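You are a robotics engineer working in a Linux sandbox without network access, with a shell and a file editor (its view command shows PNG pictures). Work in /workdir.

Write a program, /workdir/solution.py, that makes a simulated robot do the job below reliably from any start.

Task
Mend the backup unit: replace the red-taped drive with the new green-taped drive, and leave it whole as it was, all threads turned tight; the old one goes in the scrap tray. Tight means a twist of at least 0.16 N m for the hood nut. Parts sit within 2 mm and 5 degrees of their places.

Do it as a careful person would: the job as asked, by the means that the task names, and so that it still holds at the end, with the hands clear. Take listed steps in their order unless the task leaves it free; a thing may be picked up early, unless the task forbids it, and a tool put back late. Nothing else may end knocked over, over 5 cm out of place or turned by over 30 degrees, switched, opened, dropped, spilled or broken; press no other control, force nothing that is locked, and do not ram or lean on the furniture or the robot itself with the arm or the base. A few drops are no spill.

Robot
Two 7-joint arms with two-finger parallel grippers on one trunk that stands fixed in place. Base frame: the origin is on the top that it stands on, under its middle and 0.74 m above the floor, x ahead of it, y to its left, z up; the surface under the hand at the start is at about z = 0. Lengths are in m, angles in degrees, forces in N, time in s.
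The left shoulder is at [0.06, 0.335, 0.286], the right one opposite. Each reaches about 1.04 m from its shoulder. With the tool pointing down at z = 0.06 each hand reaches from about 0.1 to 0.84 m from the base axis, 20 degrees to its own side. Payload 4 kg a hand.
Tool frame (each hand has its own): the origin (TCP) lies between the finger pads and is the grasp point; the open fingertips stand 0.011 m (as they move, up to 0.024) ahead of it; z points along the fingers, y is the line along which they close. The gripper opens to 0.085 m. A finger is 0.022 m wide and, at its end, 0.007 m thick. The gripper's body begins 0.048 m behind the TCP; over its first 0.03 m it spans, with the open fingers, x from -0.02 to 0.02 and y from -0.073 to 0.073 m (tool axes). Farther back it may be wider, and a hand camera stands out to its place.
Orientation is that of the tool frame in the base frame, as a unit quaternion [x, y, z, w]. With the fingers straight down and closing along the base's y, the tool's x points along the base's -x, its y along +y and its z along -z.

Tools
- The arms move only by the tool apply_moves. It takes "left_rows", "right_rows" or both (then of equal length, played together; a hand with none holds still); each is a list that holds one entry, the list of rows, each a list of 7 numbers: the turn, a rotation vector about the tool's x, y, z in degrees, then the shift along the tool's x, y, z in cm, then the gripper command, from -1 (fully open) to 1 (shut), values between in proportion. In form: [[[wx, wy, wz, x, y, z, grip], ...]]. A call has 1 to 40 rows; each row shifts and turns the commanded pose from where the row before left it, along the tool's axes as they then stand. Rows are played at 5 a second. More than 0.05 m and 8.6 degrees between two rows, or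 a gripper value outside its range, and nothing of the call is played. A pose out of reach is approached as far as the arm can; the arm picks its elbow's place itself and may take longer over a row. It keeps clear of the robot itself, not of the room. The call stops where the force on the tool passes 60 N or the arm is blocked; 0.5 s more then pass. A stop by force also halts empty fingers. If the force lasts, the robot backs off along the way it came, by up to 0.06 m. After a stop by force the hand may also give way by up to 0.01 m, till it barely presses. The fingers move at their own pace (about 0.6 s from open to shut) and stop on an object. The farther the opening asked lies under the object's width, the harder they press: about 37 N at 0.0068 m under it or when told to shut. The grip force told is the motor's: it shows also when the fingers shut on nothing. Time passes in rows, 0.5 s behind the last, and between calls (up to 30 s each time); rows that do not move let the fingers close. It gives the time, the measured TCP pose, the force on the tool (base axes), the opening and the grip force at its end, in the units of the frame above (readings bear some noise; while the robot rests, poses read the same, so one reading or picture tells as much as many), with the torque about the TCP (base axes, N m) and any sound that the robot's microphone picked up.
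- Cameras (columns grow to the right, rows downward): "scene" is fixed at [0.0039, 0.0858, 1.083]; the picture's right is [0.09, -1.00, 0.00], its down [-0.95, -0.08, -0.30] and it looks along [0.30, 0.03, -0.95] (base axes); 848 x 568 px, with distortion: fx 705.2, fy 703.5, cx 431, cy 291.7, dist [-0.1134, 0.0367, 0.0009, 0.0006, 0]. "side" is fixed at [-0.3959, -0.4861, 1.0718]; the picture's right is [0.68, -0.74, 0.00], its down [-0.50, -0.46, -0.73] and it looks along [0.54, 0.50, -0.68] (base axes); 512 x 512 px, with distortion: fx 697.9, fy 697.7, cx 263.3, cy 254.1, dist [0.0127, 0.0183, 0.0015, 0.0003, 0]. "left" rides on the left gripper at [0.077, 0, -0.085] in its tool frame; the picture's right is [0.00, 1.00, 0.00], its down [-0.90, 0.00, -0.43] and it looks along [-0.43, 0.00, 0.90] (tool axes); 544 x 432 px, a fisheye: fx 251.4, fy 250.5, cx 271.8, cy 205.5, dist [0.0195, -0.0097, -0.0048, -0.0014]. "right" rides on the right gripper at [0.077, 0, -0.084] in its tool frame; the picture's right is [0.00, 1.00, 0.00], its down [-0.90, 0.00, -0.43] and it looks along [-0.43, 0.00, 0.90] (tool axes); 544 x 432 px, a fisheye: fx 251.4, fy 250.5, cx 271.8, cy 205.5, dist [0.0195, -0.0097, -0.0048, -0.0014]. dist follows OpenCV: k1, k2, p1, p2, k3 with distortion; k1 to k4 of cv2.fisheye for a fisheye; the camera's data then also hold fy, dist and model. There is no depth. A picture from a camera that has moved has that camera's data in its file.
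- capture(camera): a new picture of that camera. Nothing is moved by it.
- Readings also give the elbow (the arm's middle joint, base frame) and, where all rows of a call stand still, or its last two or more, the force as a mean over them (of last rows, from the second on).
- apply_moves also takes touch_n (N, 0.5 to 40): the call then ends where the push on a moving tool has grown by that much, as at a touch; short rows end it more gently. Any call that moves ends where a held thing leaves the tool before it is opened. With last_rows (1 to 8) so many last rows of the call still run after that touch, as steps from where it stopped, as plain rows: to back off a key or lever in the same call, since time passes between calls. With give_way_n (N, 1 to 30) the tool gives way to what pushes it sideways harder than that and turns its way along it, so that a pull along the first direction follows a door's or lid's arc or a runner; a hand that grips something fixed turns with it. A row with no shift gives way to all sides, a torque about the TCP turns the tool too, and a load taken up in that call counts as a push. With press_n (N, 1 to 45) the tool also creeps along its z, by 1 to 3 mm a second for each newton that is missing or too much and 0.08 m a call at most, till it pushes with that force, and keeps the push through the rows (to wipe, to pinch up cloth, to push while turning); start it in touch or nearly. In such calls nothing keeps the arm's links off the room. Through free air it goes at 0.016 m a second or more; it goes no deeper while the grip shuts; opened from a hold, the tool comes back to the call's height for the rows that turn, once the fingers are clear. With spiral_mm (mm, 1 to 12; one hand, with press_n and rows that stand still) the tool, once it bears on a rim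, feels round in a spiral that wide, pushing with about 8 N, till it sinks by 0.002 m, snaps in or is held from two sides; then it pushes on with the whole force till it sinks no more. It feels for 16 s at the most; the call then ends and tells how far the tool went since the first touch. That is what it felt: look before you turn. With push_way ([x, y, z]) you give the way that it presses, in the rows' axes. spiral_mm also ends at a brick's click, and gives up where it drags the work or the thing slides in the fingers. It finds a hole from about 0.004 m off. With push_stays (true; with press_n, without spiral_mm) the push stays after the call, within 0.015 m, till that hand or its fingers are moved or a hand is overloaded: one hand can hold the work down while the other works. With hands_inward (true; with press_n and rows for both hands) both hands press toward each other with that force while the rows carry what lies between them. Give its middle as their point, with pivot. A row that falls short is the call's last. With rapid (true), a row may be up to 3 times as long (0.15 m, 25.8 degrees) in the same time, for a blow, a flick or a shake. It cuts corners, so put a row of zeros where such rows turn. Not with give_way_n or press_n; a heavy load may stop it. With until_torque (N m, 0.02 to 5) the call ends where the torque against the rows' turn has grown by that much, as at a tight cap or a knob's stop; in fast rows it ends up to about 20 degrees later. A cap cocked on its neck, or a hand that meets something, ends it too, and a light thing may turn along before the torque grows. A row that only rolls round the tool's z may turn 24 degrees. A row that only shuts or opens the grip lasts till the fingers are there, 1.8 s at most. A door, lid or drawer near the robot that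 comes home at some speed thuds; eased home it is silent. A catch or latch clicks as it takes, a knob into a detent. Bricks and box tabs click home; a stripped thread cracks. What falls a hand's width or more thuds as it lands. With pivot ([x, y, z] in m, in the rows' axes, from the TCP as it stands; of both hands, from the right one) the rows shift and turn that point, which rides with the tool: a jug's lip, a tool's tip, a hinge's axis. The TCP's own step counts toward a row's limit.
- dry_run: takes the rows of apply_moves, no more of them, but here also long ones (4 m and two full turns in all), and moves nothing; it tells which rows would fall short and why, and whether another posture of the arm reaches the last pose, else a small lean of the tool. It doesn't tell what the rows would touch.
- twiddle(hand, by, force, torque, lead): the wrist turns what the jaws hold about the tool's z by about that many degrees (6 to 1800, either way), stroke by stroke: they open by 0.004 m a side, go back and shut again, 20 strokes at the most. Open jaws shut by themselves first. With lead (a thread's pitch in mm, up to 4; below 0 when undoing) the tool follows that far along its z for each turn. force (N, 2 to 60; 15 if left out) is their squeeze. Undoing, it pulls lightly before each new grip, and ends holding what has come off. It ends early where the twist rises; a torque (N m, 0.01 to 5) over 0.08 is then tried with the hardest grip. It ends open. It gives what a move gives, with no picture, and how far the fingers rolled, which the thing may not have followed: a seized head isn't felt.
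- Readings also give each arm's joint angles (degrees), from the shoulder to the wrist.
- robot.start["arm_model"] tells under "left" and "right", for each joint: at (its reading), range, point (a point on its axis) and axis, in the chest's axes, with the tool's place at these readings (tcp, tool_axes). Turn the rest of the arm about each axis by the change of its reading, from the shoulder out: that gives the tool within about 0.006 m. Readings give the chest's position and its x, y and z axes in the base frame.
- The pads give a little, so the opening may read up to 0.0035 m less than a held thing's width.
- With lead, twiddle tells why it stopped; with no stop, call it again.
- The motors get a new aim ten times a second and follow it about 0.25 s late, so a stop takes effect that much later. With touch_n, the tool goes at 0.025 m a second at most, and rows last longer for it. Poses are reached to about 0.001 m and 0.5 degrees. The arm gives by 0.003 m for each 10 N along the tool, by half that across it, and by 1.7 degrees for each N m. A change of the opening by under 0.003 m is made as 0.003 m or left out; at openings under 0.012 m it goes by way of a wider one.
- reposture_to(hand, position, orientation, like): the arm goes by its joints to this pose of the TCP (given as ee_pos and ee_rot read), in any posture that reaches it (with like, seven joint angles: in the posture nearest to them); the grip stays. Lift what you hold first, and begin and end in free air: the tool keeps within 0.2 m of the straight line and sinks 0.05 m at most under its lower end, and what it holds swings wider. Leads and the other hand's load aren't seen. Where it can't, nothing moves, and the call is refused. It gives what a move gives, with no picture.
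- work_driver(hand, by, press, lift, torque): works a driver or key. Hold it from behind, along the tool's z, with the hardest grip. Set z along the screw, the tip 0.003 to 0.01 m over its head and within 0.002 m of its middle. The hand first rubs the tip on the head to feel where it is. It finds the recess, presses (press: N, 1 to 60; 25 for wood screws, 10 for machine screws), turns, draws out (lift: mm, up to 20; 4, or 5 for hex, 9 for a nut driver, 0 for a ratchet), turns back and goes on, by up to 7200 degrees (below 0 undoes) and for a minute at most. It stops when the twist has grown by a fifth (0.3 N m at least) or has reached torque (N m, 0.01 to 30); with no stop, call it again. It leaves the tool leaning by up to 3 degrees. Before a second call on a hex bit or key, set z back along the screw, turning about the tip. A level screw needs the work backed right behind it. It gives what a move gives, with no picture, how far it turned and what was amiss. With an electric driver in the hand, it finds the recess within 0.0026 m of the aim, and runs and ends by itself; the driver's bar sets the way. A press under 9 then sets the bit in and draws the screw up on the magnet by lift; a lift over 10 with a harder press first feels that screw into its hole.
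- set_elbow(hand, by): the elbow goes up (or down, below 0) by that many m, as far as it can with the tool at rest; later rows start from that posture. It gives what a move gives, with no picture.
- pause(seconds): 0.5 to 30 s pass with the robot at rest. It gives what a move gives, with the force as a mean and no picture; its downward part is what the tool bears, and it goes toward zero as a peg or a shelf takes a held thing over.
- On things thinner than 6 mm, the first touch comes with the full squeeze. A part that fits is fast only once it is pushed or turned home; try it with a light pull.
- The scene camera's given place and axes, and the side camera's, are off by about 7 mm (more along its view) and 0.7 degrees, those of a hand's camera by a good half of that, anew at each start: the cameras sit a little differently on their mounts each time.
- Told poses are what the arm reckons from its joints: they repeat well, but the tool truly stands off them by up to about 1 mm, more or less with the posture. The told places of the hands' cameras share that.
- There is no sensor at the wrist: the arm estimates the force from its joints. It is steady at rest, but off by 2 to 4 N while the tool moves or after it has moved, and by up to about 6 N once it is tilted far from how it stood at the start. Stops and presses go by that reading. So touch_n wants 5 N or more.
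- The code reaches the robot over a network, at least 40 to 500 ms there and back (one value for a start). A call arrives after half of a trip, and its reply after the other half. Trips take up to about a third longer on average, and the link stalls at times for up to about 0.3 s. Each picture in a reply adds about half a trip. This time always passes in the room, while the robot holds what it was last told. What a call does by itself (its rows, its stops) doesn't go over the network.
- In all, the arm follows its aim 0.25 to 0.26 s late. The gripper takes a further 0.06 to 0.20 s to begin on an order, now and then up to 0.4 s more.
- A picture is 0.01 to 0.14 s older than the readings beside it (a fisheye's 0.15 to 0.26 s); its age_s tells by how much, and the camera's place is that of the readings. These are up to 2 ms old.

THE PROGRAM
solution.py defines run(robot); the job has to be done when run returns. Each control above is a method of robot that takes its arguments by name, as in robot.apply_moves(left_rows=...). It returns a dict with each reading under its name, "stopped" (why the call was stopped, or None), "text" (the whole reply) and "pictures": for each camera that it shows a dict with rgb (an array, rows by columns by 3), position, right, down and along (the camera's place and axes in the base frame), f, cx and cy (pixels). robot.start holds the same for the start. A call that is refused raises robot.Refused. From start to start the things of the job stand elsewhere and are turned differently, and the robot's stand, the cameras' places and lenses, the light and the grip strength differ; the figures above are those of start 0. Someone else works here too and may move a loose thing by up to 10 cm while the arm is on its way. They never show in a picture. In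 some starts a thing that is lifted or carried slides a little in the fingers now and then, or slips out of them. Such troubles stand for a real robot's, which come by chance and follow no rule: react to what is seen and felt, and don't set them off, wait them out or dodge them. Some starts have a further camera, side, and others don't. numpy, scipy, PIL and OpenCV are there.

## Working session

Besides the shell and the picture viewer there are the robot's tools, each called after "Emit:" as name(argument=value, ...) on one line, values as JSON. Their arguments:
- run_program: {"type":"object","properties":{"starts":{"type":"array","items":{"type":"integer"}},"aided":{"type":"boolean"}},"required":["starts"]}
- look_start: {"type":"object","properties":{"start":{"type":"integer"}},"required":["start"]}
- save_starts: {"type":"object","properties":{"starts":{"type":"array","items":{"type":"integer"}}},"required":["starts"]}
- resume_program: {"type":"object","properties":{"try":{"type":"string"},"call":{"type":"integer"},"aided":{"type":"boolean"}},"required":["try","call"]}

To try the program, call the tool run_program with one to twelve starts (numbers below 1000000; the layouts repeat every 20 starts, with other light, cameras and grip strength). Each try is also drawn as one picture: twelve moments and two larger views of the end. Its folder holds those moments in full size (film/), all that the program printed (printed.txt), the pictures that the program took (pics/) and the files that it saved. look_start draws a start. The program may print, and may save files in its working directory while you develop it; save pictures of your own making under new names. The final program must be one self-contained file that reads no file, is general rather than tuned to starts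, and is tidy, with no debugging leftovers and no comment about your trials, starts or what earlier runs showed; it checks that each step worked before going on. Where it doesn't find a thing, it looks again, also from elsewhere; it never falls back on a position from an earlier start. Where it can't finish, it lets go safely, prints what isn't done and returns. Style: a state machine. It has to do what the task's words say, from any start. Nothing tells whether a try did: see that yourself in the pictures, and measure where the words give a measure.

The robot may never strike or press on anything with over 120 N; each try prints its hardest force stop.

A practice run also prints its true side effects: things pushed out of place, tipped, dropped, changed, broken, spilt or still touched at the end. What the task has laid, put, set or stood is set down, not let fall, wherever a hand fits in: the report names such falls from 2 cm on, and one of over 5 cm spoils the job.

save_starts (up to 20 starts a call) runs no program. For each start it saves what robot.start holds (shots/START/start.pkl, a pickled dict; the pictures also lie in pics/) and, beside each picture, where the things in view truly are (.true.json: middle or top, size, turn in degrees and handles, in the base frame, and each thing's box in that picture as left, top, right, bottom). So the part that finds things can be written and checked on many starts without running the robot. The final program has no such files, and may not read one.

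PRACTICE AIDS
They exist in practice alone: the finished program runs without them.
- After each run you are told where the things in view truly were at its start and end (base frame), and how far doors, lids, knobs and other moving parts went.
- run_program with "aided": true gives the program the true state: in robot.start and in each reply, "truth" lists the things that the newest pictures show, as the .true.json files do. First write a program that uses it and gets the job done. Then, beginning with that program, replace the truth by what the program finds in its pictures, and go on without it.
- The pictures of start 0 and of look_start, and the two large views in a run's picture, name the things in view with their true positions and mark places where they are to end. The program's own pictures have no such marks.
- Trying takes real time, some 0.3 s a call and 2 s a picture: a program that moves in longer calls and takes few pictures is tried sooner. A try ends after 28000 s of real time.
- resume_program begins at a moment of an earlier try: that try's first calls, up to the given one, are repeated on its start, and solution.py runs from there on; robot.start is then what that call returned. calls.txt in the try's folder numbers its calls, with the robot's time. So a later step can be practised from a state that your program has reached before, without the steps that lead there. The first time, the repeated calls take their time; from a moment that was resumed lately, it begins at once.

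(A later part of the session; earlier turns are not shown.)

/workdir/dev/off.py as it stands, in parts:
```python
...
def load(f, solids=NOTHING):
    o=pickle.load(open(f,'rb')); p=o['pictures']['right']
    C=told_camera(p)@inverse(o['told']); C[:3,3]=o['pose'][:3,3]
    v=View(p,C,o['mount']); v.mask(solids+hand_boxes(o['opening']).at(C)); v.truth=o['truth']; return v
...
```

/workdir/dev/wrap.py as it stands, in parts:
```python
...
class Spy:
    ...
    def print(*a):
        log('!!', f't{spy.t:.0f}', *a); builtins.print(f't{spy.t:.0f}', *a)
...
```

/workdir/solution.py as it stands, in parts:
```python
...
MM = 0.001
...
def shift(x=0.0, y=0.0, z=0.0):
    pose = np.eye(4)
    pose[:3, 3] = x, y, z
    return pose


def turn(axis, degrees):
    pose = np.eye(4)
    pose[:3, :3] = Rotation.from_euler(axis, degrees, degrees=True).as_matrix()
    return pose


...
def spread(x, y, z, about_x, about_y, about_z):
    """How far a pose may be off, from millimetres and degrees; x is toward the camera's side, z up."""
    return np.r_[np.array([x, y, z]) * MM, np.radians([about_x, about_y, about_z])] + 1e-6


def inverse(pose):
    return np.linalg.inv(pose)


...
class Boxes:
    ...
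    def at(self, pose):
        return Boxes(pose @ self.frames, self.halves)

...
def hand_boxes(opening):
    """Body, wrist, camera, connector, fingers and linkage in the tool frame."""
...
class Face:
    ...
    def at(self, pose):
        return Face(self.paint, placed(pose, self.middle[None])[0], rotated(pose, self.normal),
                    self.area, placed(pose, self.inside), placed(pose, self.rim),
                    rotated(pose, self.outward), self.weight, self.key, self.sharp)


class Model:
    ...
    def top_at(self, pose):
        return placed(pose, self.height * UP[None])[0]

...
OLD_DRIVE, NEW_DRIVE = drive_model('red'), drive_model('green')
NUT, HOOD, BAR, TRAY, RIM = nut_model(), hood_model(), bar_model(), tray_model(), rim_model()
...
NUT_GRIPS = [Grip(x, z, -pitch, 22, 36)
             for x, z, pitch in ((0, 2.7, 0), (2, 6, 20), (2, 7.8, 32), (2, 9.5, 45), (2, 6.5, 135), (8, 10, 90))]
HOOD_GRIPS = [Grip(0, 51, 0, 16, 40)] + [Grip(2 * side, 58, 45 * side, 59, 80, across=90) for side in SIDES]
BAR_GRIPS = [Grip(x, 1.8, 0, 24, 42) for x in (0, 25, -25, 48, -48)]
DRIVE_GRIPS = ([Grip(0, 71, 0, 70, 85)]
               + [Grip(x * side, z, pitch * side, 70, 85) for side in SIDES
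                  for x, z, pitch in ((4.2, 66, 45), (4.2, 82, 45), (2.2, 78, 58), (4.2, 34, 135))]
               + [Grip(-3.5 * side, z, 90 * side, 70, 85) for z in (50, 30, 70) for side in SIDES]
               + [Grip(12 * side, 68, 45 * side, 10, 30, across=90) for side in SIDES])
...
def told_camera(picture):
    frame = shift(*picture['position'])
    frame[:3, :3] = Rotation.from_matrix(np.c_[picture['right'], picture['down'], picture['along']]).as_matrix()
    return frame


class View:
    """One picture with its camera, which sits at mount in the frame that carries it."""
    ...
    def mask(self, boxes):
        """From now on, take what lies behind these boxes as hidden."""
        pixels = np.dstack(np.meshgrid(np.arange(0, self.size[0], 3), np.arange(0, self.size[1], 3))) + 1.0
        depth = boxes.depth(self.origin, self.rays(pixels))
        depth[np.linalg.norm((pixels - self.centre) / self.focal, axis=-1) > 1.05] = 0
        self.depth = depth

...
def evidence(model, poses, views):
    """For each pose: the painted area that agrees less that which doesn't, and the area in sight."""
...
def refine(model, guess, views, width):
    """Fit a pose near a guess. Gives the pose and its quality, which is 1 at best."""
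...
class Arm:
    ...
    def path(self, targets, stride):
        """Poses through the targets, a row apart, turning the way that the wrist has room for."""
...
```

```bash
cd /workdir && sed -n 519,532p solution.py; cat > dev/t41.py <<'E'
import sys,pickle,json,glob; sys.path.insert(0,'/workdir')
import os; os.environ['OMP_NUM_THREADS']='1'
from solution import *
from PIL import Image
from multiprocessing import Pool
told=pickle.load(open(sorted(glob.glob('/workdir/runs/036_start*/p060.pkl'))[0],'rb'))['told']
KINDS=[('nut',NUT,NUT_GRIPS[:1],(0,)),('hood',HOOD,HOOD_GRIPS[:1],(0,)),('bar',BAR,BAR_GRIPS,(0,)),
       ('red',OLD_DRIVE,DRIVE_GRIPS[:1],(0,180)),('green',NEW_DRIVE,DRIVE_GRIPS[:1],(0,180))]
def one(run):
    out=[]
    for f in sorted(glob.glob('/workdir/runs/%s/pics/*_right.json'%run)):
        n=int(f.split('/')[-1][:3])
        if n==0: continue
        pic=json.load(open(f)); pic['rgb']=np.array(Image.open(f[:-5]+'.png').convert('RGB'))
        c=told_camera(pic)@inverse(told); v=View(pic,c,told)
        best=None
        for name,model,grips,tws in KINDS:
            v.depth=None; v.mask(hand_boxes(grips[0].width).at(c))
            opts=[(g,tw,dz) for g in grips for tw in tws for dz in range(0,26 if name in('red','green','hood') else 14,2)]
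            poses=np.array([c@inverse(g.tool)@turn('z',tw)@shift(z=-dz*MM) for g,tw,dz in opts])
            s,ins=evidence(model,poses,[v]); fr=s/(ins+1e-9); k=int(np.argmax(s))
            if fr[k]>0.35:
                p,q=refine(model,poses[k],[v],spread(1.5,.7,4,.5,2,.7))
                g,tw,_=opts[k]
                d=(model.top_at(inverse(c)@p)-model.top_at(inverse(g.tool)@turn('z',tw)))*1000
                if q>0.6 and np.hypot(*d[:2])<5 and (best is None or q>best[1]): best=(name,q,d[2],c[2,3]*1000)
        if best: out.append('%d:%s %+.0f(z%.0f)'%(n,best[0],best[2],best[3]))
    return run,out
if __name__=='__main__':
    runs=sorted(r.split('/')[-1] for r in glob.glob('/workdir/runs/038_*'))
    with Pool(min(12,os.cpu_count())) as P:
        for run,out in P.imap(one,runs): print(run,'  '.join(out),flush=True)
E
nproc; time python3 dev/t41.py
```

```text
def evidence(model, poses, views):
    """For each pose: the painted area that agrees less that which doesn't, and the area in sight."""
    points, normals = placed(poses, model.points), rotated(poses, model.normals)
    score, in_sight = 0.0, 0.0
    for view in views:
        row, column, seen = view.lookup(points)
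        squarely = np.maximum((normals * normalised(view.origin - points)).sum(-1), 0) * seen
        paint = view.paints[row, column, model.paints]
        score += (squarely * model.weights * np.where(model.weights > 0, 2 * paint - 1, 2 * paint)).sum(-1)
        in_sight += (squarely * np.maximum(model.weights, 0)).sum(-1)
    return score, in_sight


def outline_match(model, poses, views):
2
038_start200 88:nut +4(z169)  93:nut +4(z65)  123:nut +4(z169)  127:nut +4(z65)  151:hood +7(z161)  154:hood +7(z113)  226:red +6(z229)  228:red +6(z140)  257:green +7(z96)  260:green +7(z228)  325:hood +6(z82)  328:hood +6(z241)  335:hood +6(z160)  354:nut +5(z35)  357:nut +5(z192)  364:nut +4(z165)  422:nut +4(z34)  425:nut +4(z191)  432:nut +4(z164)
038_start201 262:green +6(z226)  452:nut +4(z165)
038_start203 23:hood +28(z190)  88:nut -1(z64)  127:nut -1(z65)  226:red -1(z229)  228:red -1(z140)  257:green +1(z95)  260:green -0(z228)  390:nut -2(z34)  393:nut -2(z190)  397:nut -2(z164)  461:nut -1(z192)  466:nut -1(z165)
038_start206 23:hood +32(z190)  88:nut +5(z170)  93:nut +5(z66)  132:nut +4(z169)  136:nut +4(z65)  160:hood +3(z161)  163:hood +3(z113)  187:bar +3(z146)  190:bar +5(z63)  233:red +3(z229)  235:red +3(z140)  264:green +4(z95)  267:green +22(z227)  270:green +22(z192)  274:green +20(z190)  276:green +20(z228)  279:green +20(z189)  282:green +20(z187)  284:green +19(z228)  300:green +20(z140)  322:green +3(z95)  325:green +3(z226)  363:bar +5(z34)  366:bar +3(z190)  373:bar +3(z146)  387:hood +45(z128)  391:hood +2(z83)  394:hood +2(z241)  401:hood +2(z161)  421:nut +3(z34)  424:nut +3(z191)  428:nut +3(z164)  486:nut +3(z34)  489:nut +3(z191)  493:nut +3(z163)
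038_start207 96:nut -5(z171)  140:nut -6(z170)  161:hood +37(z206)  395:nut -7(z34)  460:nut -6(z34)  463:nut -7(z192)  468:nut -7(z164)
038_start209 23:hood +28(z189)  92:nut -1(z170)  96:nut -1(z64)  132:nut -1(z170)  136:nut -1(z65)  153:hood +44(z206)  160:hood -1(z161)  163:hood -1(z113)  187:bar -2(z146)  190:bar +1(z64)  235:red -0(z228)  237:red -0(z141)  266:green +0(z95)  269:green -0(z227)  308:bar +2(z33)  312:bar +5(z190)  319:bar -1(z146)  340:hood -1(z83)  343:hood -0(z241)  351:hood -1(z161)  372:nut -1(z34)  375:nut -1(z192)  380:nut -1(z165)  442:nut -1(z35)  445:nut -1(z191)  452:nut -1(z164)
038_start212 23:hood +34(z190)  90:nut +8(z170)  95:nut +7(z64)  140:nut +8(z170)  144:nut +7(z64)  243:red +6(z229)  245:red +5(z139)  275:green +7(z227)  318:bar +8(z34)  321:bar +11(z190)  328:bar +4(z146)  378:nut +7(z34)  381:nut +7(z192)  388:nut +7(z164)  449:nut +8(z35)  452:nut +8(z192)  458:nut +8(z165)
038_start214 91:nut +0(z169)  95:nut +0(z65)  130:nut +2(z169)  134:nut +1(z66)  230:red +2(z228)  233:red -4(z140)  261:green +3(z95)  264:green +3(z227)  358:nut +1(z35)  361:nut +1(z192)  366:nut +1(z165)  415:nut +1(z35)  418:nut +1(z192)  425:nut +1(z164)
038_start215 81:nut -1(z168)  85:nut -1(z64)  125:nut -0(z169)  130:nut -0(z66)  146:hood +45(z206)  154:hood +2(z161)  157:hood +3(z113)  229:red -5(z229)  231:red +13(z140)  263:green -5(z227)  333:hood +2(z83)  361:nut -1(z34)  364:nut -1(z191)  372:nut -1(z164)  423:nut -1(z34)  426:nut -1(z191)  430:nut -2(z163)
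038_start216 
038_start217 240:red -3(z141)
038_start218 23:hood +32(z190)  95:nut +5(z65)  182:bar +2(z146)  185:bar +9(z64)  232:red +4(z140)  262:green +5(z228)  268:green +4(z166)  307:bar +8(z33)  366:nut +5(z34)  436:nut +4(z34)
real	2m34.507s
user	4m57.702s
sys	0m2.001s
```

```bash
cd /workdir && python3 - <<'E'
from PIL import Image, ImageDraw
import glob, json
W=Image.new('RGB',(544*3,432))
for k,i in enumerate((226,229,231)):
    f=glob.glob(f'runs/038_start215/pics/{i:03d}_right.png') or glob.glob(f'runs/038_start215/pics/{i-1:03d}_right.png')
    im=Image.open(f[0]).convert('RGB'); ImageDraw.Draw(im).text((5,5),f[0][-13:],fill='yellow'); W.paste(im,(544*k,0))
W.save('/tmp/m215.png')
E
```

```text
(no output)
```

View /tmp/m215.png

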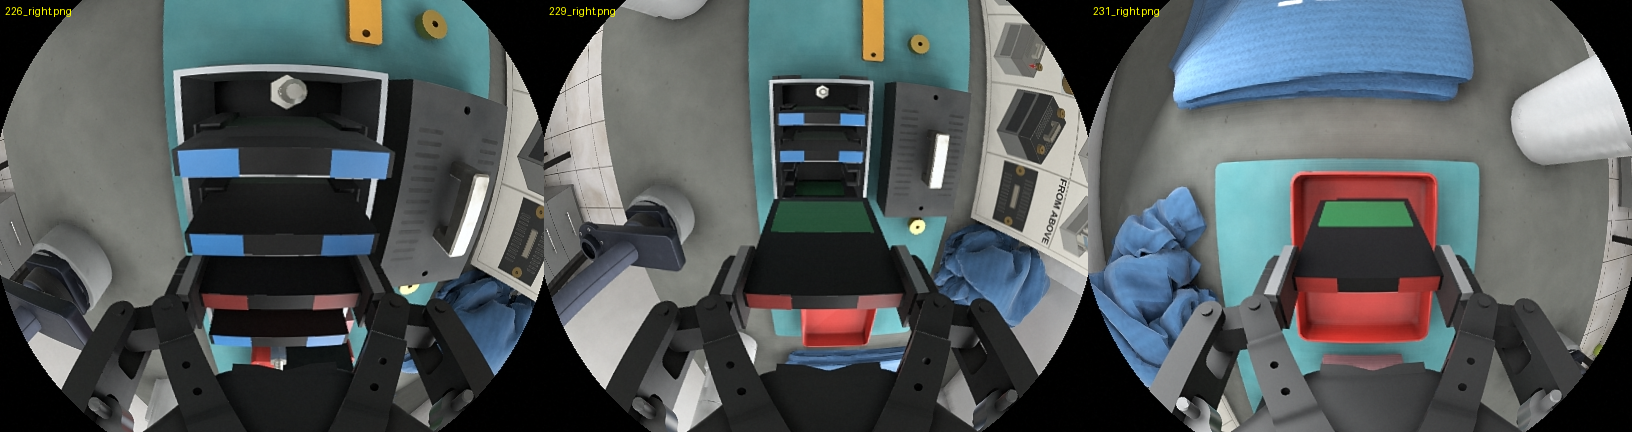

